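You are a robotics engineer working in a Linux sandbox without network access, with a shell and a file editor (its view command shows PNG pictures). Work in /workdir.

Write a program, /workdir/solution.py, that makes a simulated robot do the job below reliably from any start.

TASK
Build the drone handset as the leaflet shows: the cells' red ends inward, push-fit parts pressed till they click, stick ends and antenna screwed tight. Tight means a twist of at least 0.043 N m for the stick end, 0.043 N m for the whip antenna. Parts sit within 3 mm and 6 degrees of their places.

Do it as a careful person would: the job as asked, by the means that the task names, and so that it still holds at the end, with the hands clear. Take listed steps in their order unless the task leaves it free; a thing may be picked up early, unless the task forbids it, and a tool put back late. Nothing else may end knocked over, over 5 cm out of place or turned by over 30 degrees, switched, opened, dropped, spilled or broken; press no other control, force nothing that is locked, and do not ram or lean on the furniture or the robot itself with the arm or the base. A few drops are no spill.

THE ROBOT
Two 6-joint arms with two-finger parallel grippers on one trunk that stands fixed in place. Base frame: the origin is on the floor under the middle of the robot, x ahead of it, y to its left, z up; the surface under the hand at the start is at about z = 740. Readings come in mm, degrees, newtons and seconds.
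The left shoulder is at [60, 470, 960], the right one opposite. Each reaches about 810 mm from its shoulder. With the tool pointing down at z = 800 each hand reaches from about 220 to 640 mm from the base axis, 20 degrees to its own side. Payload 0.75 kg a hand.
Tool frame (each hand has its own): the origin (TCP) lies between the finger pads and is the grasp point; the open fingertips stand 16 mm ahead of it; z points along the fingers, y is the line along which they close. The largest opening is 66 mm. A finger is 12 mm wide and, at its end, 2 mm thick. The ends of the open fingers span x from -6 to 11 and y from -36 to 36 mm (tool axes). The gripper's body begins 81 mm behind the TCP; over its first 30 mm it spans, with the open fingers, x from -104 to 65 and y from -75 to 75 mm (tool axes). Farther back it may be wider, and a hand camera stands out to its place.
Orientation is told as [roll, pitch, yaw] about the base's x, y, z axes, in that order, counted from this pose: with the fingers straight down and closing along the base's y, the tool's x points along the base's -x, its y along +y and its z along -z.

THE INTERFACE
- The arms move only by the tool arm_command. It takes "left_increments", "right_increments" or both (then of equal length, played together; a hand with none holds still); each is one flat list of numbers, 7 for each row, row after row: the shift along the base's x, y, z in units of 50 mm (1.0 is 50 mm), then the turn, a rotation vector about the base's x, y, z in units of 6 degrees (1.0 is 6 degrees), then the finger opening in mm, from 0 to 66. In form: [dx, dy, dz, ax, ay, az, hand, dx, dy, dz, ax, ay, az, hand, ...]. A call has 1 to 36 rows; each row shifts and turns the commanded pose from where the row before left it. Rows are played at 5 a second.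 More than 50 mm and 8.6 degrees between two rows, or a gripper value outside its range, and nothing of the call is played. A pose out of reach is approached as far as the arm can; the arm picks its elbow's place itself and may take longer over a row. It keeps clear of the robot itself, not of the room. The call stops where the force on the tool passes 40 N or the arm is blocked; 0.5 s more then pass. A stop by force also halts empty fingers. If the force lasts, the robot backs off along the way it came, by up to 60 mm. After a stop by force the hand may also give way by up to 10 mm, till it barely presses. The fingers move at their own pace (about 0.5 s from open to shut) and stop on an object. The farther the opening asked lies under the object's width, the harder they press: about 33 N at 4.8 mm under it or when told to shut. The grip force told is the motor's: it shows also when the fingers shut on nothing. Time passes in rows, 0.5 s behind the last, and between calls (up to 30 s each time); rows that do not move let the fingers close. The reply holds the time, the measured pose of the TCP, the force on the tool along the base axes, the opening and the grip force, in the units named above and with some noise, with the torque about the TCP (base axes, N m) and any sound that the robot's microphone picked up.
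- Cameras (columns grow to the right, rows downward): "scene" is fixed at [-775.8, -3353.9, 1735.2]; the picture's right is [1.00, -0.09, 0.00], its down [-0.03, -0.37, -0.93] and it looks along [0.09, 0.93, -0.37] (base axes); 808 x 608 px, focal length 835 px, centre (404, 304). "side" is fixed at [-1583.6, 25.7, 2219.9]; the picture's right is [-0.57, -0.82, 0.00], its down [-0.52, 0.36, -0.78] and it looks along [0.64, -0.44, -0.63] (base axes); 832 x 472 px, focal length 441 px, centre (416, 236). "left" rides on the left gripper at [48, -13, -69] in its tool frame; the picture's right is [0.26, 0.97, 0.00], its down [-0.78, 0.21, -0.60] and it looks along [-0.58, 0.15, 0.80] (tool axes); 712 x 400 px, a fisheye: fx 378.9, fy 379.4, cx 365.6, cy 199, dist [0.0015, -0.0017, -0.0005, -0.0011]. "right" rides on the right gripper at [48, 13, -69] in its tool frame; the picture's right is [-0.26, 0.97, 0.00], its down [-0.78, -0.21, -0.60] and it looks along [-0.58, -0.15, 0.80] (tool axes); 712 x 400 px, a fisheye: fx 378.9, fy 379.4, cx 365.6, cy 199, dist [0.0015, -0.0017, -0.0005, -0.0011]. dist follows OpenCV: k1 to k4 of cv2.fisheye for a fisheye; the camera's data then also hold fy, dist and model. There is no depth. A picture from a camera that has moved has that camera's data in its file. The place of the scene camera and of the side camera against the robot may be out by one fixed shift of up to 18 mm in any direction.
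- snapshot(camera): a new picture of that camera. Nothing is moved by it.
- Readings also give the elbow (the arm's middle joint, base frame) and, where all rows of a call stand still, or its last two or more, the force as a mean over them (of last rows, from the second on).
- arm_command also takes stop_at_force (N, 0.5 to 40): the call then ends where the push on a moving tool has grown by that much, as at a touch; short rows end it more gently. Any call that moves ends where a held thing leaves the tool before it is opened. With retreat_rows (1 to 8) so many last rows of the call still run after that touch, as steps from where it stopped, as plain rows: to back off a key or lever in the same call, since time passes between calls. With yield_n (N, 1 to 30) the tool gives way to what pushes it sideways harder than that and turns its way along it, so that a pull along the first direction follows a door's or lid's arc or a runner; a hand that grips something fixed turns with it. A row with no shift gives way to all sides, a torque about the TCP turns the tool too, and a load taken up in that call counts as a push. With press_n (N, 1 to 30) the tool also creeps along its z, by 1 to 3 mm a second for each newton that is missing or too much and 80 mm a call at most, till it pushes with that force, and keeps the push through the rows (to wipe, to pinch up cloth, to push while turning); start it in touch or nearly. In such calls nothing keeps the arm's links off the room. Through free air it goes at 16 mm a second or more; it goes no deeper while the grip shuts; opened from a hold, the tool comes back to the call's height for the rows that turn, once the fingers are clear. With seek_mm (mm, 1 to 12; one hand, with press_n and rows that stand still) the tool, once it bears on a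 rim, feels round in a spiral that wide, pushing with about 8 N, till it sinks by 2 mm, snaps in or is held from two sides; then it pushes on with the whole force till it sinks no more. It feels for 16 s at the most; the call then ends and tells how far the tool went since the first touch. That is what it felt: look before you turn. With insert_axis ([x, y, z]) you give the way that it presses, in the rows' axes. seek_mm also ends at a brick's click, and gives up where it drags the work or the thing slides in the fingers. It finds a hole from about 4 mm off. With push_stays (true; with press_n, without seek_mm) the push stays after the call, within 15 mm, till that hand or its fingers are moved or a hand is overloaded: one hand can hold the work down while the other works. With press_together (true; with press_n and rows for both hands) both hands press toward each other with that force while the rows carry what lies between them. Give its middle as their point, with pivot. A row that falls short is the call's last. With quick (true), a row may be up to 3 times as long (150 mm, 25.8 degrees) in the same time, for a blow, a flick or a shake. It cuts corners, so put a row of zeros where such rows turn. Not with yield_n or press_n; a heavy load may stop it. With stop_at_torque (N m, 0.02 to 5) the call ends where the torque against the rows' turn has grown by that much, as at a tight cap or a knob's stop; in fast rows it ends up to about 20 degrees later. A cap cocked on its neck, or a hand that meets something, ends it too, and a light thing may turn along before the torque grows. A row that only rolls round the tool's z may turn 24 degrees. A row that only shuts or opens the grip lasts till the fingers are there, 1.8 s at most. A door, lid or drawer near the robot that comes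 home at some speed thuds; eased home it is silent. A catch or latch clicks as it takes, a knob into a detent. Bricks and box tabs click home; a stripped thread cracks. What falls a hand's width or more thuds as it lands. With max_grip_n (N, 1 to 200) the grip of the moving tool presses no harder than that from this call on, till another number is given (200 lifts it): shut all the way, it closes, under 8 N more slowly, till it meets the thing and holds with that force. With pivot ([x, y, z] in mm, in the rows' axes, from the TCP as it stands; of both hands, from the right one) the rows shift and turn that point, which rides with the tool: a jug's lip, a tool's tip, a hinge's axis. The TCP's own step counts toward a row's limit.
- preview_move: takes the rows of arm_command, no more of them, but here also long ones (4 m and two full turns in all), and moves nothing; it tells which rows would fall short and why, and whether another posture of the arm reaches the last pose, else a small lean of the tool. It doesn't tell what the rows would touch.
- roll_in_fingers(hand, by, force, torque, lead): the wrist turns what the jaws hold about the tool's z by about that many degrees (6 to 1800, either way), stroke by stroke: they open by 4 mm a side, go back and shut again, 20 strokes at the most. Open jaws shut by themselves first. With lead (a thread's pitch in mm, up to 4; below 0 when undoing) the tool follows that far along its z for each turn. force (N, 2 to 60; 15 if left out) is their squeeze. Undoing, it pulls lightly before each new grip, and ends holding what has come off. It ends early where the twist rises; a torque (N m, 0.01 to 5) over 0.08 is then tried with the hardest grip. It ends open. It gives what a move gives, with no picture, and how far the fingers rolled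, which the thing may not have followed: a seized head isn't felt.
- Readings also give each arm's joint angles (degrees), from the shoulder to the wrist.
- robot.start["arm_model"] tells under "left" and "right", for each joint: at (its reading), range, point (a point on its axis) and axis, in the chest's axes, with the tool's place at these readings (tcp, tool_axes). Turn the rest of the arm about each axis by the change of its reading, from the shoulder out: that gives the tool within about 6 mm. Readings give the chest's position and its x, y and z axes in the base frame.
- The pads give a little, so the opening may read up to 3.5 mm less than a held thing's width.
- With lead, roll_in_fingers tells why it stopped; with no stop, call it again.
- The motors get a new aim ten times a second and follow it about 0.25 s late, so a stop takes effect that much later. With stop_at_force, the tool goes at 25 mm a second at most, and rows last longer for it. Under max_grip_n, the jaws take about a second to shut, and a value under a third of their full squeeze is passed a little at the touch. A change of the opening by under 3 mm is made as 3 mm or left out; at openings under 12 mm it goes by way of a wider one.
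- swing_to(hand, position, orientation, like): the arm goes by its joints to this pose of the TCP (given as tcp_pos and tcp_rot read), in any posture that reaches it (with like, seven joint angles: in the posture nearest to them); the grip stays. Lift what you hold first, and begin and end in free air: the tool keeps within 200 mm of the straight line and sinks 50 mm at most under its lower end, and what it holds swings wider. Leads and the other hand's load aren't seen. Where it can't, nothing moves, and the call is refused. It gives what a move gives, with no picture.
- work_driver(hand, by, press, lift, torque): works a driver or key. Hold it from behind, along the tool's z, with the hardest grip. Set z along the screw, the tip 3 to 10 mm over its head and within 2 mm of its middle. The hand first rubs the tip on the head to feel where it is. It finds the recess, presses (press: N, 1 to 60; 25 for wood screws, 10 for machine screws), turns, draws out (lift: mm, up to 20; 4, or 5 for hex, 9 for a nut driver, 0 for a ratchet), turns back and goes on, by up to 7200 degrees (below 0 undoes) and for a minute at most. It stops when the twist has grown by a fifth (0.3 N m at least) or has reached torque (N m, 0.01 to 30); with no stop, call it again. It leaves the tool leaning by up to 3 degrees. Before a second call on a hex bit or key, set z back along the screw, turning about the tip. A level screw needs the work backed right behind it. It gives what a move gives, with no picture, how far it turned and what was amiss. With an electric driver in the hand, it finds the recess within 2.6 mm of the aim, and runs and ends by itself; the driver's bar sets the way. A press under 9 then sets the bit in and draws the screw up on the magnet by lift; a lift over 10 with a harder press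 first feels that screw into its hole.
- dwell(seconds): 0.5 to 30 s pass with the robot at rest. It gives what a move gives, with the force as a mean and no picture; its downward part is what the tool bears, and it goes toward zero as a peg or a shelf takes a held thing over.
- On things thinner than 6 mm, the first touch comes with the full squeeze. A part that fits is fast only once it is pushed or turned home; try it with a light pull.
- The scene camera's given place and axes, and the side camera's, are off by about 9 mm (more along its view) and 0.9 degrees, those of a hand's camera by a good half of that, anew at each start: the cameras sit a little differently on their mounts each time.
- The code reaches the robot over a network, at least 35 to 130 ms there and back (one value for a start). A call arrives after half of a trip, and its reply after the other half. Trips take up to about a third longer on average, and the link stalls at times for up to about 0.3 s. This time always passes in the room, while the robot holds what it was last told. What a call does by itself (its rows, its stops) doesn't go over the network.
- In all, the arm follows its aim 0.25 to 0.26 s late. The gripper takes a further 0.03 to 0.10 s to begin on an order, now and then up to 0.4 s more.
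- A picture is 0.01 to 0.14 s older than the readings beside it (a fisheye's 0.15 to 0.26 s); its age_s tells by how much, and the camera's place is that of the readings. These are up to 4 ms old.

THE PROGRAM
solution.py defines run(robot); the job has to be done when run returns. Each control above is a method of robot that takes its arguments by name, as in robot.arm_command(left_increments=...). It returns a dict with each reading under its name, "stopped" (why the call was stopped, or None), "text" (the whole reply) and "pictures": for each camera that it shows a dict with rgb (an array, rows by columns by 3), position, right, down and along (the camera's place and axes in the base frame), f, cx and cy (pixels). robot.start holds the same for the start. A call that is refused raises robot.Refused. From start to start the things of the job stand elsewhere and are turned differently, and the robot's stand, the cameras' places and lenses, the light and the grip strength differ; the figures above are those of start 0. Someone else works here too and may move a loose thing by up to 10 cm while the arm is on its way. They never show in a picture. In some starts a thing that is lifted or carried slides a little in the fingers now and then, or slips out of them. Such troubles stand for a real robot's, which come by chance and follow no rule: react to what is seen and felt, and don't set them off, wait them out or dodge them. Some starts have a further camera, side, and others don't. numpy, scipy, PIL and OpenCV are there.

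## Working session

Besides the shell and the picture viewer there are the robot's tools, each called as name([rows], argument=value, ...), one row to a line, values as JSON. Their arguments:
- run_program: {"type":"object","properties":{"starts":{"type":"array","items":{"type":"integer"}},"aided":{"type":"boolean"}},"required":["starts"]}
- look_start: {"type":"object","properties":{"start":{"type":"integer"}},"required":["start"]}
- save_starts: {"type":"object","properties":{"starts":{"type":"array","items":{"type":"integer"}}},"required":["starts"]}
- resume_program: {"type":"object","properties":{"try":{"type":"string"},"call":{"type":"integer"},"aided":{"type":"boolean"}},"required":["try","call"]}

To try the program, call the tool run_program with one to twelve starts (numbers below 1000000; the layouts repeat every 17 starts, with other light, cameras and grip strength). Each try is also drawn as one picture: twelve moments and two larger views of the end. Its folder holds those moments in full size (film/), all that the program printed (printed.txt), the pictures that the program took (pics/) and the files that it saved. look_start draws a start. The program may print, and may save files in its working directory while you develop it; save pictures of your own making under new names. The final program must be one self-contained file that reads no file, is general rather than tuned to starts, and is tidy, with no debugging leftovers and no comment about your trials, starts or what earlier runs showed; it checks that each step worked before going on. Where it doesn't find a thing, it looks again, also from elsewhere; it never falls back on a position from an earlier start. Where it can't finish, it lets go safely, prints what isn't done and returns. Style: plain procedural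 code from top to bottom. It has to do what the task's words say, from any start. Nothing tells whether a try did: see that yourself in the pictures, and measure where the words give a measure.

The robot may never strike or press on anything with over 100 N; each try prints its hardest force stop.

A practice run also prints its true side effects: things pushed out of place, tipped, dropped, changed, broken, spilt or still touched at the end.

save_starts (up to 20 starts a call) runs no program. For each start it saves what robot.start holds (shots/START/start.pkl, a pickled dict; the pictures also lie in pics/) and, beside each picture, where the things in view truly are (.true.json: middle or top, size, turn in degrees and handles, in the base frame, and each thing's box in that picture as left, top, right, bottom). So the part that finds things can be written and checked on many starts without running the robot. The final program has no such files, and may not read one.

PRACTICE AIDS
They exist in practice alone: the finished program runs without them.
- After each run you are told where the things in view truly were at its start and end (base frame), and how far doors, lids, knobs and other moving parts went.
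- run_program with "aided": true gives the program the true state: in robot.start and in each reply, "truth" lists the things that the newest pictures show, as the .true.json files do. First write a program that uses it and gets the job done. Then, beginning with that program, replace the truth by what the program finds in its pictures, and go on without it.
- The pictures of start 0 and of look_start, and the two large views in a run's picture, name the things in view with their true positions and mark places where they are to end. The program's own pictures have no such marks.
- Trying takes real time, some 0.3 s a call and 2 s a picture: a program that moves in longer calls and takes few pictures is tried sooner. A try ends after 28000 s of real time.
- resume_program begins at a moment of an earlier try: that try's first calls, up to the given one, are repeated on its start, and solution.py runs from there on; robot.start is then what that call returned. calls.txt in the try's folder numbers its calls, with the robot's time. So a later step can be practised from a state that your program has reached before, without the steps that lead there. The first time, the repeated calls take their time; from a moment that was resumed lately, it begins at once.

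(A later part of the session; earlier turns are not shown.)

```bash
cd /workdir && sed -n 1,620p solution.py
```

```text
"""Builds the drone handset.

Both arms are calibrated against the back shell, and the table is surveyed with the hand cameras. Every thing is
located by fitting the edges of a solid model to the pictures. The left arm fits all parts from straight above; parts
that it cannot take that way are first carried over or stood up. Lengths are in mm, angles in degrees, and poses are
4 x 4 matrices in the base frame unless their name says otherwise.
"""
import itertools
from types import SimpleNamespace as Record

import cv2
import numpy as np
from numpy.linalg import inv, norm
from scipy.optimize import lsq_linear
from scipy.spatial.transform import Rotation

HANDS = ("left", "right")
SIDE = {"left": 1, "right": -1}
X, Y, Z = np.eye(3)

arms = {}
world = Record()


class Trouble(Exception):
    """A step did not work out."""


class NoGrip(Trouble):
    """A part turned out to lie so that it cannot be gripped in the way that was meant."""


# ---------------------------------------------------------------- frames

def turn(vector):
    """Rotation matrix of a rotation vector."""
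    return Rotation.from_rotvec(vector, degrees=True).as_matrix()


def frame(place=(0, 0, 0), rotation=(0, 0, 0)):
    """Pose from a place and a rotation vector or matrix."""
    pose = np.eye(4)
    pose[:3, :3] = turn(rotation) if np.ndim(rotation) == 1 else rotation
    pose[:3, 3] = place
    return pose


def twist(six):
    """Pose from a rotation vector followed by a shift."""
    return frame(six[3:], six[:3])


def untwist(pose):
    return np.r_[Rotation.from_matrix(pose[:3, :3]).as_rotvec(degrees=True), pose[:3, 3]]


def apply(pose, points):
    return np.asarray(points) @ pose[:3, :3].T + pose[:3, 3]


def shifted(pose, shift):
    return frame(pose[:3, 3] + shift, pose[:3, :3])


def unit(vector):
    return vector / (norm(vector, axis=-1, keepdims=True) + 1e-12)


def heading(vector):
    return np.degrees(np.arctan2(vector[1], vector[0]))


def angle(a, b):
    return np.degrees(np.arccos(np.clip(unit(a) @ unit(b), -1, 1)))


def spread(rotation, shift, pose=np.eye(4)):
    """Information matrix of a pose that is known to within these deviations along the axes that it is told in."""
    scaled = np.kron(np.eye(2), pose[:3, :3]).T / np.r_[np.broadcast_to(rotation, 3), np.broadcast_to(shift, 3)]
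    return scaled @ scaled.T


# ---------------------------------------------------------------- kinematics

UPPER_ARM, FOREARM, WRIST = np.array([60.0, 0, 300]), 300.0, 199.8
JOINT_LOW = np.array([-100, -100, 26, -115, 10, -165])
JOINT_HIGH = np.array([100, 70.5, 160, 115, 120, 165])
FRICTION = np.array([0.22, 0.7, 0.42, 0.12, 0.1, 0.3])
STICTION = np.array([0.3, 0.85, 0.55, 0.14, 0.1, 0.35])
TOOL_DOWN = np.diag([-1.0, 1, -1])
PLATFORM_FRONT, PLATFORM_TOP, WALL = 178, 835, 705
HULL = np.array([point for spans in (((-104, 65), (-25, 25), (-80, -125)), ((-35, 35), (-75, 75), (-63, -100)),
                                     ((-35, 35), (-35, 35), (-200,)), ((0,), (0,), (-240,)))
                 for point in itertools.product(*spans)], float)


def shoulder(hand):
    return np.array([60, 470 * SIDE[hand], 960.0])


def forward(hand, joints):
    """Tool pose at one set or a stack of angles of waist, shoulder, elbow, forearm roll, wrist pitch and wrist roll."""
    vectors = joints[..., None] * np.array([Z, Y, Y, Z, Y, Z])
    r = np.moveaxis(turn(vectors.reshape(-1, 3)).reshape(joints.shape + (3, 3)), -3, 0)
    upper = r[0] @ r[1]
    fore = upper @ r[2]
    pose = np.tile(np.eye(4), joints.shape[:-1] + (1, 1))
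    pose[..., :3, :3] = fore @ r[3] @ r[4] @ r[5]
    pose[..., :3, 3] = shoulder(hand) + upper @ UPPER_ARM + FOREARM * fore[..., 2] + WRIST * pose[..., :3, 2]
    return pose


def inverse(hand, pose):
    """Joint angles for one tool pose or a stack of them; a pose too far away gives a straight elbow."""
    wrist = pose[..., :3, 3] - WRIST * pose[..., :3, 2] - shoulder(hand)
    upper, crook = norm(UPPER_ARM), np.arctan2(UPPER_ARM[0], UPPER_ARM[2])
    waist = np.arctan2(wrist[..., 1], wrist[..., 0])
    bend = np.arccos(np.clip(((wrist ** 2).sum(-1) - upper ** 2 - FOREARM ** 2) / (2 * upper * FOREARM), -1, 1))
    lean = (np.arctan2(norm(wrist[..., :2], axis=-1), wrist[..., 2])
            - np.arctan2(FOREARM * np.sin(bend), upper + FOREARM * np.cos(bend)))
    (c, s), (up, out) = (np.cos(waist), np.sin(waist)), (np.cos(lean + bend), np.sin(lean + bend))
    to_forearm = np.moveaxis(np.array([[c * up, s * up, -out], [-s, c, 0 * c], [c * out, s * out, up]]), (0, 1), (-2, -1))
    rest = to_forearm @ pose[..., :3, :3]
    return np.degrees(np.stack([waist, lean - crook, bend + crook, np.arctan2(rest[..., 1, 2], rest[..., 0, 2]),
                                np.arccos(np.clip(rest[..., 2, 2], -1, 1)),
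                                np.arctan2(rest[..., 2, 1], -rest[..., 2, 0])], -1))


def true_pose(hand, joints):
    """Where the tool truly is when the motors read these angles."""
    return frame(arms[hand].shift) @ forward(hand, joints + arms[hand].offsets)


def joints_for(hand, pose):
    """What the motors read when the tool truly is at this pose."""
    return inverse(hand, frame(-arms[hand].shift) @ pose) - arms[hand].offsets


def tool_pose(hand):
    return true_pose(hand, arms[hand].joints)


def placed(poses, points):
    """These points at one pose or at each of a stack of poses."""
    return points @ np.swapaxes(poses[..., :3, :3], -1, -2) + poses[..., None, :3, 3]


def leeway(hand, pose):
    """At a tool pose: how far the joints stay from their limits, and the gripper from the platform and the wall."""
    joints = joints_for(hand, pose)
    x, y, z = np.moveaxis(np.concatenate([placed(pose, HULL), placed(forward(hand, joints), HULL)], -2), -1, 0)
    return (np.minimum(joints - JOINT_LOW, JOINT_HIGH - joints).min(-1),
            np.minimum(np.maximum(x - PLATFORM_FRONT, z - PLATFORM_TOP), WALL - np.abs(y)).min(-1))


def reachable(hand, pose, margin=0):
    degrees, millimetres = leeway(hand, pose)
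    return degrees > margin and millimetres > 6 * margin


def sag(joints):
    """How far gravity draws each joint beyond its command."""
    upper, fore = np.sin(np.radians([joints[1] + 11.3, joints[1] + joints[2]]))
    return np.array([0, 1.2 * upper + 0.45 * fore, 0.6 * fore, 0, 0, 0])


def note(reading):
    """Takes over the joint angles, finger gaps and forces of a reply, and passes the reply on."""
    for hand in HANDS:
        rotation = Rotation.from_euler("xyz", reading[hand + "_tcp_rot"], degrees=True).as_matrix() @ TOOL_DOWN
        arms[hand].joints = inverse(hand, frame(reading[hand + "_tcp_pos"], rotation))
        arms[hand].gap, arms[hand].force = reading[hand + "_finger_gap"], np.array(reading[hand + "_ft_force"])
        arms[hand].angles, arms[hand].twist = reading[hand + "_joint angles"], reading[hand + "_moment"][2]
    world.clicks += "snap" in reading["text"] or "click" in reading["text"]
    return reading


# ---------------------------------------------------------------- solid models

TABLE = (0.62, 0.57, 0.46)
BLACK, CHARCOAL, GREY, WHITE = (0.12, 0.11, 0.1), (0.3, 0.32, 0.35), (0.38, 0.39, 0.42), (0.85, 0.84, 0.8)
STEEL, GOLD, YELLOW, RED = (0.55, 0.54, 0.51), (0.72, 0.58, 0.22), (0.8, 0.58, 0.05), (0.65, 0.08, 0.06)
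GREEN, BLUE, SKY, HOLE = (0.08, 0.45, 0.22), (0.08, 0.28, 0.58), (0.2, 0.5, 0.65), (0.25, 0.22, 0.15)
FLOOR = 6.5


def loft(low, top, colour, round_=False, edges=True):
    """Convex solid between two polygons, as its face planes and its edges with the faces that meet there."""
    low, top = np.array(low, float), np.array(top, float)
    count = len(low)
    k, following = np.arange(count), np.roll(np.arange(count), -1)
    middle = (low.mean(0) + top.mean(0)) / 2
    caps = [np.cross(ring - middle, ring[following] - middle).sum(0) for ring in (low, top)]
    normals = unit(np.vstack([np.cross(low[following] - top, top[following] - low)] + caps))
    anchors = np.vstack([low, low[0], top[0]])
    normals *= np.sign(((anchors - middle) * normals).sum(1))[:, None]
    return Record(normals=normals, levels=(normals * anchors).sum(1), middle=middle, colour=colour, edges=edges,
                  radius=norm(np.vstack([low, top]) - middle, axis=1).max(),
                  starts=np.vstack([low, top, low]), ends=np.vstack([low[following], top[following], top]),
                  faces=np.c_[np.r_[k, k, k], np.r_[0 * k + count, 0 * k + count + 1, (k - 1) % count]],
                  smooth=np.r_[np.zeros(2 * count, bool), np.full(count, round_)])


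def prism(polygon, z0, z1, colour, **kind):
    return loft([(*p, z0) for p in polygon], [(*p, z1) for p in polygon], colour, **kind)


def box(x, y, width, depth, z0, z1, colour, **kind):
    corners = np.array([[-1, -1], [1, -1], [1, 1], [-1, 1]]) * [width / 2, depth / 2] + [x, y]
    return prism(corners, z0, z1, colour, **kind)


def circle(degrees):
    return np.c_[np.cos(np.radians(degrees)), np.sin(np.radians(degrees))]


def rod(x, y, radius, z0, z1, colour, top_radius=None, edges=True):
    count = 12 if radius < 4 else 24 if radius < 10 else 40
    ring = circle(np.arange(count) * 360 / count) * (1.5 - np.cos(np.pi / count) / 2)
    return loft([(*p, z0) for p in ring * radius + [x, y]], [(*p, z1) for p in ring * (top_radius or radius) + [x, y]],
                colour, True, edges)


def curved_wall(x, y, inner, outer, z0, z1, colour, degrees):
    ring = circle(degrees)
    return [prism(np.array([a * inner, a * outer, b * outer, b * inner]) + [x, y], z0, z1, colour, round_=True)
            for a, b in zip(ring, ring[1:])]


def quadrants(x, y):
    return [(x, y), (-x, y), (-x, -y), (x, -y)]


def plate(width, depth, radius, z0, z1, colour):
    corners = [corner + radius * circle(90 * k + np.arange(0, 91, 30))
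               for k, corner in enumerate(quadrants(width / 2 - radius, depth / 2 - radius))]
    return prism(np.vstack(corners), z0, z1, colour, round_=True)


def brackets(x, y, half_width, half_depth, wall, leg, z0, z1, colour):
    solids = []
    for a, b in quadrants(1, 1):
        solids += [box(x + a * (half_width + wall / 2), y + b * (half_depth + wall - leg / 2), wall, leg, z0, z1, colour),
                   box(x + a * (half_width + wall - leg / 2), y + b * (half_depth + wall / 2), leg, wall, z0, z1, colour)]
    return solids


def moved(solids, pose):
    result = []
    for solid in solids:
        copy = Record(**vars(solid))
        copy.starts, copy.ends, copy.middle = (apply(pose, p) for p in (solid.starts, solid.ends, solid.middle))
        copy.normals = solid.normals @ pose[:3, :3].T
        copy.levels = solid.levels + copy.normals @ pose[:3, 3]
        result.append(copy)
    return result


def make_model(solids, step, slack=0.4):
    """Solids together with evenly spaced points on their edges, which may be out by `slack`."""
    drawn = [solid for solid in solids if solid.edges]
    starts, ends, smooth = (np.concatenate([getattr(s, key) for s in drawn]) for key in ("starts", "ends", "smooth"))
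    normals = np.concatenate([solid.normals[solid.faces] for solid in drawn])
    lengths = norm(ends - starts, axis=1)
    counts = np.maximum(1, np.round(lengths / step)).astype(int)
    edge = np.repeat(np.arange(len(counts)), counts)
    share = (np.arange(len(edge)) - np.repeat(np.cumsum(counts) - counts, counts) + 0.5) / counts[edge]
    return Record(solids=solids, points=starts[edge] + (ends - starts)[edge] * share[:, None], smooth=smooth[edge],
                  tangents=unit(ends - starts)[edge], normals=normals[edge], lengths=(lengths / counts)[edge], slack=slack)


def finger_solids(gap):
    """The two wedge-shaped fingers, in the tool frame."""
    solids = []
    for side in (-1, 1):
        for z0, z1, edges in ((15, -38, True), (-38, -72, False)):
            back = np.array([15 - z0, 15 - z1, 15 - z1, 15 - z0])
            x = np.array([-1.1, -1.1, 9.1, 9.1]) + back * [-0.355, -0.355, 0.195, 0.195]
            inner = gap / 2 + 0.1 * back
            solids.append(loft(np.c_[x, side * inner, 15 - back],
                               np.c_[x, side * (inner + 1.25 + 0.36 * back), 15 - back], BLACK, edges=edges))
        hub = rod(22, 54, 9.5, side * (gap / 2 + 6), side * (gap / 2 + 24), BLACK, edges=False)
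        solids += moved([hub, box(12, 70, 34, 24, side * (gap / 2 + 6), side * (gap / 2 + 30), BLACK, edges=False)],
                        frame(rotation=-90 * X))
    return solids


def back_shell_solids():
    """The back shell: origin on the table under its middle, x along its long side, y toward the antenna."""
    solids = [box(0, 0, 180, 136, 0, FLOOR, (0.33, 0.34, 0.37), edges=False)]
    for k, corner in enumerate(quadrants(84.5, 62.7)):
        solids += curved_wall(*corner, 4.9, 7, 4.5, 18.1, GREY, 90 * k + np.arange(0, 91, 30))
    for s in (-1, 1):
        solids += [box(0, s * 68.65, 169, 2.1, 4.5, 18.1, GREY), box(s * 90.45, 0, 2.1, 125.4, 4.5, 18.1, GREY),
                   rod(s * 24, 54, 5.4, FLOOR, 30.5, GREEN), rod(s * 24, 54, 2.85, 30.5, 45.1, STEEL),
                   box(s * 18.6, -48, 2.2, 13.7, FLOOR, 25.4, RED), box(s * 87.4, -48, 2, 13.7, FLOOR, 25.4, BLACK),
                   rod(s * 17, 39, 1.25, FLOOR, 14.1, STEEL)]
        solids += brackets(s * 55, 3, 23.6, 23.6, 2.2, 11, FLOOR, 13.4, GREY)
        solids += [box(s * x, -48, 5.7, 19.1, FLOOR, 11.6, BLACK) for x in (34, 72)]
        for t in (-1, 1):
            solids += [box(s * 36, t * 65.3, 11.8, 2.3, FLOOR, 23.3, GREY),
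                       box(s * 87.3, t * 30, 2.3, 5.8, FLOOR, 23.3, GREY)]
            solids += [box(s * x, -48 + t * 10.85, 5.7, 2.6, FLOOR, 20.7, BLACK) for x in (34, 72)]
            for x in (49, 74):
                solids += [box(s * x + t * 8.5, 52, 1.8, 18.8, FLOOR, 15.2, BLACK),
                           box(s * x, 52 + t * 8.5, 18.8, 1.8, FLOOR, 15.2, BLACK)]
    solids += [rod(0, 57, 4.2, FLOOR, 38.8, GOLD), rod(0, 57, 3, 38.8, 45.6, GOLD), rod(0, -28, 1.25, FLOOR, 14.1, STEEL)]
    return solids + curved_wall(0, -50, 13.8, 16.2, FLOOR, 10.5, GREY, np.arange(0, 361, 22.5))


def front_shell_solids():
    holes = [(0, 57, 4.85)] + [(s * x, y, radius) for s in (-1, 1)
                               for x, y, radius in ((55, 3, 21), (74, 52, 4.25), (49, 52, 4.25), (24, 54, 3.65))]
    return ([plate(184, 140, 8.3, 0, 20, WHITE), box(0, 24, 14.4, 24, 20, 31.6, BLACK),
             box(0, -10, 40.1, 28.2, 20, 20.05, HOLE)] + [rod(*hole, 20, 20.05, HOLE) for hole in holes])


def board_solids():
    return ([plate(43.9, 75.9, 2.2, 6.9, 8.1, GREEN), box(0, 1, 41, 56, 0, 6.9, BLACK),
             rod(0, -34, 1.75, 8.1, 8.15, BLACK)] + [box(0, y, 20.2, 4.4, 8.1, 8.3, GOLD) for y in (-16, 18.8)]
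            + brackets(0, 18.8, 14.6, 12.6, 1.5, 6.4, 8.1, 11.4, BLACK)
            + brackets(0, -16, 19.55, 13.55, 1.5, 6.4, 8.1, 11.4, BLACK))


SOLIDS = {
    "back shell": back_shell_solids(),
    "front shell": front_shell_solids(),
    "main board": board_solids(),
< truncated lines 329-356 >
...holds, each as
    point, closing direction and width, that will do for carrying it.
    """
    axes = [(turn(degrees * Z) @ X, widths[0]) for degrees in range(0, 180, 15)] if not symmetry else zip((X, Y), widths)
    holds = [Record(point=np.array(middle, float), axis=axis, width=width, cost=0) for axis, width in axes if width]
    holds += [Record(point=np.array(point, float), axis=axis, width=width, cost=45 if axis is Z or width < 5 else 25)
              for point, axis, width in spare]
    return Record(hue=hue, area=area, symmetry=symmetry, middle=holds[0].point, holds=holds, tip=tip, ups=ups)


KINDS = {
    "front shell": describe("white", 17000, 1, (0, 24, 26), (14.4, 24), 21.5),
    "gimbal": describe("dark", 2600, 4, (0, 0, 16), (45.8, 45.8), 11,
                       spare=[((0, 0, 42), turn(degrees * Z) @ X, 4.4) for degrees in range(0, 180, 30)]),
    "main board": describe("green", 2800, 1, (0, 0, 7), (43.9, None), 3),
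    "display": describe("blue", 600, 2, (0, 0, 12), (38, 26.1), 6),
    "radio module": describe("grey", 650, 2, (0, 0, 6), (28, 24), 5.3),
    "fan": describe("dark", 550, 4, (0, 0, 5), (22.6, 22.6), 2.5),
    "cell": describe("green", 950, 1, (0, 0, 9), (None, 17.6), 4, spare=[((x, 0, 9), Y, 17.6) for x in (-16, 16)]),
    "speaker": describe("dark", 420, 0, (0, 0, 6), (26, 26), 5),
    "switch": describe("yellow", 400, 4, (0, 0, 15), (13.7, 13.7), 11.5, (X, Z),
                       [((0, 0, z), axis, width) for z, width in ((6, 13.7), (33, 6.2)) for axis in (X, Y)]
                       + [((0, 0, 23.7), Z, 47.5)]),
    "knob": describe("blue", 330, 0, (0, 0, 8), (17, 17), 4, (Z, X)),
    "stick end": describe("red", 280, 0, (0, 0, 10), (12.8, 12.8), 7, (X, Z), [((0, 0, 10), Z, 19.9)]),
    "antenna": describe("dark", 450, 0, (0, 0, 30), (10.9, 10.9), 32, (Z, X)),
}
BORED = {"stick end": (19.9, 4.6), "knob": (14.3, 6.2)}


def seat(kind, x, y, z, rim, joint="lies", yaw=0, hover=None, thread=0):
    """A place in the back shell.

    rim: how far above it the part has to find its way in; joint: whether it lies, clicks or screws there; hover: how
    far above it the part is lined up; thread: about how far the part turns till it is tight.
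    """
    return Record(kind=kind, pose=frame((x, y, z), yaw * Z), rim=rim, joint=joint, hover=hover or rim + 5, thread=thread)


SEATS = ([seat("main board", 0, 6, FLOOR, 7.6),
          seat("display", 0, -10, FLOOR + 8.1, 3.3, "clicks"),
          seat("radio module", 0, 24.8, FLOOR + 8.1, 3.3, "clicks"),
          seat("fan", 0, 24.8, FLOOR + 18.1, 3.6, "clicks"),
          seat("cell", 53, -48, 11, 14, yaw=180), seat("cell", -53, -48, 11, 14),
          seat("speaker", 0, -50, FLOOR, 4)]
         + [seat("switch", x, 52, FLOOR, 8.7, "clicks") for x in (74, 49, -49, -74)]
         + [seat("gimbal", x, 3, FLOOR, 6.9) for x in (55, -55)]
         + [seat("front shell", 0, 0, 18.1, 9.5, "clicks", hover=22)]
         + [seat("knob", x, 54, 36, 9.1, "clicks") for x in (24, -24)]
         + [seat("stick end", x, 3, FLOOR + 37, 9.5, "screws", thread=2160) for x in (55, -55)]
         + [seat("antenna", 0, 57, 38.8, 6.8, "screws", thread=1260)])


def middle_of(part):
    return apply(part.pose, KINDS[part.kind].middle)


def upper_side(pose):
    """The axis of a part, in its own frame, that points up most nearly."""
    return max(np.vstack([np.eye(3), -np.eye(3)]), key=lambda axis: pose[2, :3] @ axis)


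def laid_down(kind, pose, up):
    """This pose of a part, turned about its middle till `up` points up, and let down onto the table."""
    now = pose[:3, :3] @ up
    axis = np.cross(now, Z)
    rotation = turn(unit(axis if norm(axis) > 1e-6 else X) * angle(now, Z)) @ pose[:3, :3]
    place = apply(pose, KINDS[kind].middle) - rotation @ KINDS[kind].middle
    return frame((*place[:2], world.table - (MODELS[kind].points @ up).min()), rotation)


def levelled(pose):
    """The pose that stands flat on the table at this one's place and heading."""
    return frame((*pose[:2, 3], world.table), heading(pose[:, 0]) * Z)


def turned(part, degrees):
    """The part's pose turned about the plumb line through its middle."""
    return frame(middle_of(part), degrees * Z) @ frame(-middle_of(part)) @ part.pose
# ---------------------------------------------------------------- pictures

WIDTH, HEIGHT = 712, 400


def project(points):
    """Pixels of points given in a hand camera's frame."""
    radius = np.hypot(points[..., 0], points[..., 1]) + 1e-9
    theta = np.arctan2(radius, points[..., 2])
    stretch = theta * np.polyval(world.lens.bend, theta * theta) / radius
    return points[..., :2] * stretch[..., None] * world.lens.focal + world.lens.centre


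def rays(pixels):
    """Unit directions of pixels in a hand camera's frame."""
    plane = (pixels - world.lens.centre) / world.lens.focal
    theta = radius = norm(plane, axis=-1) + 1e-9
    for _ in range(3):
        theta = radius / np.polyval(world.lens.bend, theta * theta)
    return np.concatenate([plane * (np.sin(theta) / radius)[..., None], np.cos(theta)[..., None]], -1)


def sample(image, pixels):
    """Values of an image at a two-dimensional array of pixels."""
    return cv2.remap(image, pixels.astype(np.float32), None, cv2.INTER_CUBIC, borderMode=cv2.BORDER_REPLICATE)


def silhouette(solids, in_camera, grow=0):
    """Mask of the pixels that these solids cover."""
    mask = np.zeros((HEIGHT, WIDTH), np.uint8)
    for solid in solids:
        points = np.concatenate([solid.starts + (solid.ends - solid.starts) * share for share in (0, 0.25, 0.5, 0.75)])
        points = apply(in_camera, points)
        if points[:, 2].min() > 0:
            cv2.fillConvexPoly(mask, cv2.convexHull(project(points).round().astype(np.int32)), 1)
    return cv2.dilate(mask, np.ones((2 * grow + 1, 2 * grow + 1))) > 0


def camera_pose(view):
    return true_pose(view.hand, view.joints) @ arms[view.hand].mount


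def take_view(hand):
    """A picture from a hand camera, with its colours scaled so that the table always looks the same."""
    arm = arms[hand]
    picture = world.robot.snapshot(camera=hand)["pictures"][hand]
    view = Record(hand=hand, joints=arm.joints, gap=arm.gap)
    view.free = ~silhouette(finger_solids(view.gap), inv(arm.mount), 5)
    image = cv2.GaussianBlur(np.asarray(picture["rgb"], np.float32) / 255, (0, 0), 0.6)
    colours = image[::4, ::4][view.free[::4, ::4]] + 0.01
    tints = np.log(colours[:, [0, 2]] / colours[:, [1]])
    bright = colours[:, 1] > 0.6 * np.percentile(colours[:, 1], 75)
    if arm.table_colour is None:
        arm.table_colour = np.median(colours[bright], axis=0)
    alike = bright & (norm(tints - np.log(arm.table_colour[[0, 2]] / arm.table_colour[1]), axis=1) < 0.09)
    table = np.median(colours[alike], axis=0) if alike.mean() > 0.15 else arm.table_colour
    view.image = image * (TABLE / table).astype(np.float32)
    view.hues = hues(cv2.GaussianBlur(view.image, (0, 0), 0.8))
    return view


# ---------------------------------------------------------------- fitting models to pictures

def cast(solids, origin, directions):
    """For each ray: the distance to the first solid hit, its index (-1 for none) and the normal there."""
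    distance = np.full(len(directions), np.inf)
    which, normal = np.full(len(directions), -1), np.zeros((len(directions), 3))
    for k, solid in enumerate(solids):
        toward = solid.middle - origin
        outside = toward @ toward - solid.radius ** 2
        near = np.nonzero(directions @ toward > np.sqrt(outside))[0] if outside > 0 else np.arange(len(directions))
        if not len(near):
            continue
        slope = directions[near] @ solid.normals.T
        depth = (solid.levels - solid.normals @ origin) / np.where(np.abs(slope) < 1e-9, 1e-9, slope)
        entering = np.where(slope < -1e-9, depth, -np.inf)
        entry, leave = entering.max(1), np.where(slope < -1e-9, np.inf, depth).min(1)
        hit = (entry < leave) & (entry > 0) & (entry < distance[near] + 1e-6)
        distance[near[hit]], which[near[hit]] = entry[hit], k
        normal[near[hit]] = solid.normals[entering.argmax(1)[hit]]
    return distance, which, normal


def render(view, solids, in_camera, pixels):
    """For each pixel: the distance to the solid seen there, whether that is shiny, and its colour as it is lit."""
    distance, which, normal = cast(solids, inv(in_camera)[:3, 3], rays(pixels) @ in_camera[:3, :3])
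    light = np.where(which < 0, 1, 0.5 + 0.5 * np.clip(normal @ (camera_pose(view) @ in_camera)[2, :3], -0.3, 1))
    colours = [solid.colour for solid in solids] + [TABLE]
    return np.c_[distance, np.array([colour == STEEL for colour in colours])[which], np.array(colours)[which] * light[:, None]]


def outline(view, model, in_camera, others=(), hidden=None):
    """The edge points of a model that should show in a view, with their directions and expected colour steps.

    Other solids, given in the base frame, hide edges and lend their colours; edges inside `hidden` are left out.
    """
    facing = np.einsum("nij,nj->ni", model.normals, inv(in_camera)[:3, 3] - model.points) > 0
    index = np.nonzero(np.where(model.smooth, facing[:, 0] != facing[:, 1], facing.any(1)))[0]
    points = apply(in_camera, model.points[index])
    pixels = project(points)
    keep = (points[:, 2] > 5) & ((pixels > 4) & (pixels < [WIDTH - 5, HEIGHT - 5])).all(1)
    keep[keep] = ~(~view.free if hidden is None else hidden)[tuple(pixels[keep].round().astype(int).T[::-1])]
    index, points, pixels = index[keep], points[keep], pixels[keep]
    along = (project(points + 0.01 * model.tangents[index] @ in_camera[:3, :3].T) - pixels) / 0.01
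    across = unit(along[:, ::-1] * [-1, 1])
    probes = np.vstack([pixels + step * across for step in (-0.05, 0.05, -1.2, 1.2)])
    seen = render(view, model.solids, in_camera, probes)
    if others:
        round_about = render(view, others, inv(camera_pose(view)), probes)
        seen = np.where(round_about[:, :1] < seen[:, :1] - 0.5, round_about, seen)
    seen = seen.reshape(4, -1, 5)
    excess, shiny, colour = seen[:2, :, 0] - norm(points, axis=1), seen[2:, :, 1].any(0), seen[..., 2:]
    steps = colour[3] - colour[2]
    keep = ((np.abs(excess) < 1).any(0) & (excess.min(0) > -1)
            & (np.abs(colour[1] - colour[0]).max(1) > 0.04) & (np.abs(steps).max(1) > 0.04))
    contrast = norm(steps, axis=1)
    weights = np.minimum(norm(along, axis=1) * model.lengths[index], 8) / 4 * np.minimum(1, 0.3 + contrast / 0.3)
    return Record(points=model.points[index][keep], across=across[keep], weights=weights[keep], contrast=contrast[keep],
                  steps=unit(steps)[keep], either_way=(shiny & (contrast < 0.3))[keep])


def edge_candidates(view, edges, in_camera, reach):
    """Up to four likely positions of each edge point along its normal, and their strengths."""
    pixels = project(apply(in_camera, edges.points))
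    along = edges.across[:, ::-1] * [1, -1]
    ticks = np.arange(-reach - 1.5, reach + 1.6, 0.5)
    line = pixels[:, None] + ticks[:, None] * edges.across[:, None]
    profile = sum(sample(view.image, line + k * along[:, None]) for k in (-1.3, 0, 1.3)) / 3
    slope = (profile[:, 4:] - profile[:, :-4]) / 2
    size = norm(slope, axis=2)
    matching = np.maximum((slope * edges.steps[:, None]).sum(2), 0) ** 2 / (size + 1e-6)
    response = np.where(edges.either_way[:, None], size, matching)
    before, here, after = response[:, :-2], response[:, 1:-1], response[:, 2:]
    peaks = np.where((here > before) & (here >= after), here, 0)
    best = np.argsort(-peaks, axis=1)[:, :4]
    before, here, after, peaks = (np.take_along_axis(v, best, 1) for v in (before, here, after, peaks))
    offsets = ticks[3:-3][best] + 0.25 * (before - after) / np.minimum(before - 2 * here + after, -1e-9)
    strengths = peaks ** 2 / (peaks ** 2 + (0.012 + 0.03 * edges.contrast[:, None]) ** 2)
    return (pixels * edges.across).sum(1)[:, None] + np.where(peaks > 0, offsets, 0), strengths


def fit(view, model, in_camera, prior, reaches=(8, 4, 2.5), expected=None, **scene):
    """Moves a model, held to its expected pose by the prior, till its edges lie on those of the picture."""
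    expected = in_camera if expected is None else expected
    result = Record(in_camera=in_camera, score=0, length=0, information=np.zeros((6, 6)))
    for reach in reaches:
        edges = outline(view, model, in_camera, **scene)
        if len(edges.points) < 8:
            return Record(in_camera=in_camera, score=0, length=0, information=np.zeros((6, 6)))
        positions, strengths = edge_candidates(view, edges, in_camera, reach)
        finest = max(0.9, model.slack * world.lens.focal[0] / norm(apply(in_camera, edges.points), axis=1).mean())
        for blur in np.geomspace(max(reach / 2, finest), finest, 8 if reach > 5 else 4):
            points = apply(in_camera, edges.points)
            here, *nudged = ((project(points + d) * edges.across).sum(1) for d in [0, *0.01 * in_camera[:3, :3].T])
            slopes = (np.array(nudged) - here).T / 0.01
            slopes = np.c_[np.radians(np.cross(edges.points, slopes)), slopes]
            misses = positions - here[:, None]
            votes = strengths * np.exp(-misses ** 2 / (2 * blur ** 2))
            trust = edges.weights / (votes.sum(1) + 0.25) / (0.5 + blur) ** 2 / 2
            information = (slopes.T * trust * votes.sum(1)) @ slopes
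            pull = slopes.T @ (trust * (votes * misses).sum(1)) - prior @ untwist(inv(expected) @ in_camera)
            in_camera = in_camera @ twist(np.linalg.solve(information + prior, pull))
        result = Record(in_camera=in_camera, score=np.average(votes.max(1), weights=edges.weights),
                        length=edges.weights.sum(), information=information)
    return result


def scan(view, model, poses, span, blur, axes=None, **scene):
    """Slides a model, at each of these poses in the camera, over the table; gives (match, pose), best first."""
    smooth = cv2.GaussianBlur(view.image, (0, 0), blur)
    gradient = np.stack([cv2.Sobel(smooth, -1, 1, 0), cv2.Sobel(smooth, -1, 0, 1)]) / 8
    gradient /= np.sqrt((gradient ** 2).sum((0, 3), keepdims=True) + (0.025 / blur) ** 2)
    axes = camera_pose(view)[:2, :3] if axes is None else axes
    found = []
    for pose in poses:
        edges = outline(view, model, pose, **scene)
        if len(edges.points) < 8:
            continue
        some = slice(None, None, max(1, len(edges.points) // 200))
        points = apply(pose, edges.points[some])
        step = blur * max(100, norm(points.mean(0))) / world.lens.focal[0]
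        ticks = np.arange(-np.ceil(span / step), np.ceil(span / step) + 1) * step
        shifts = np.array(list(itertools.product(ticks, ticks))) @ axes
        pixels = project(points[:, None] + shifts).astype(np.float32)
        slope = sum(cv2.remap(gradient[k], pixels, None, cv2.INTER_LINEAR) * edges.across[some, k, None, None]
                    for k in (0, 1))
```

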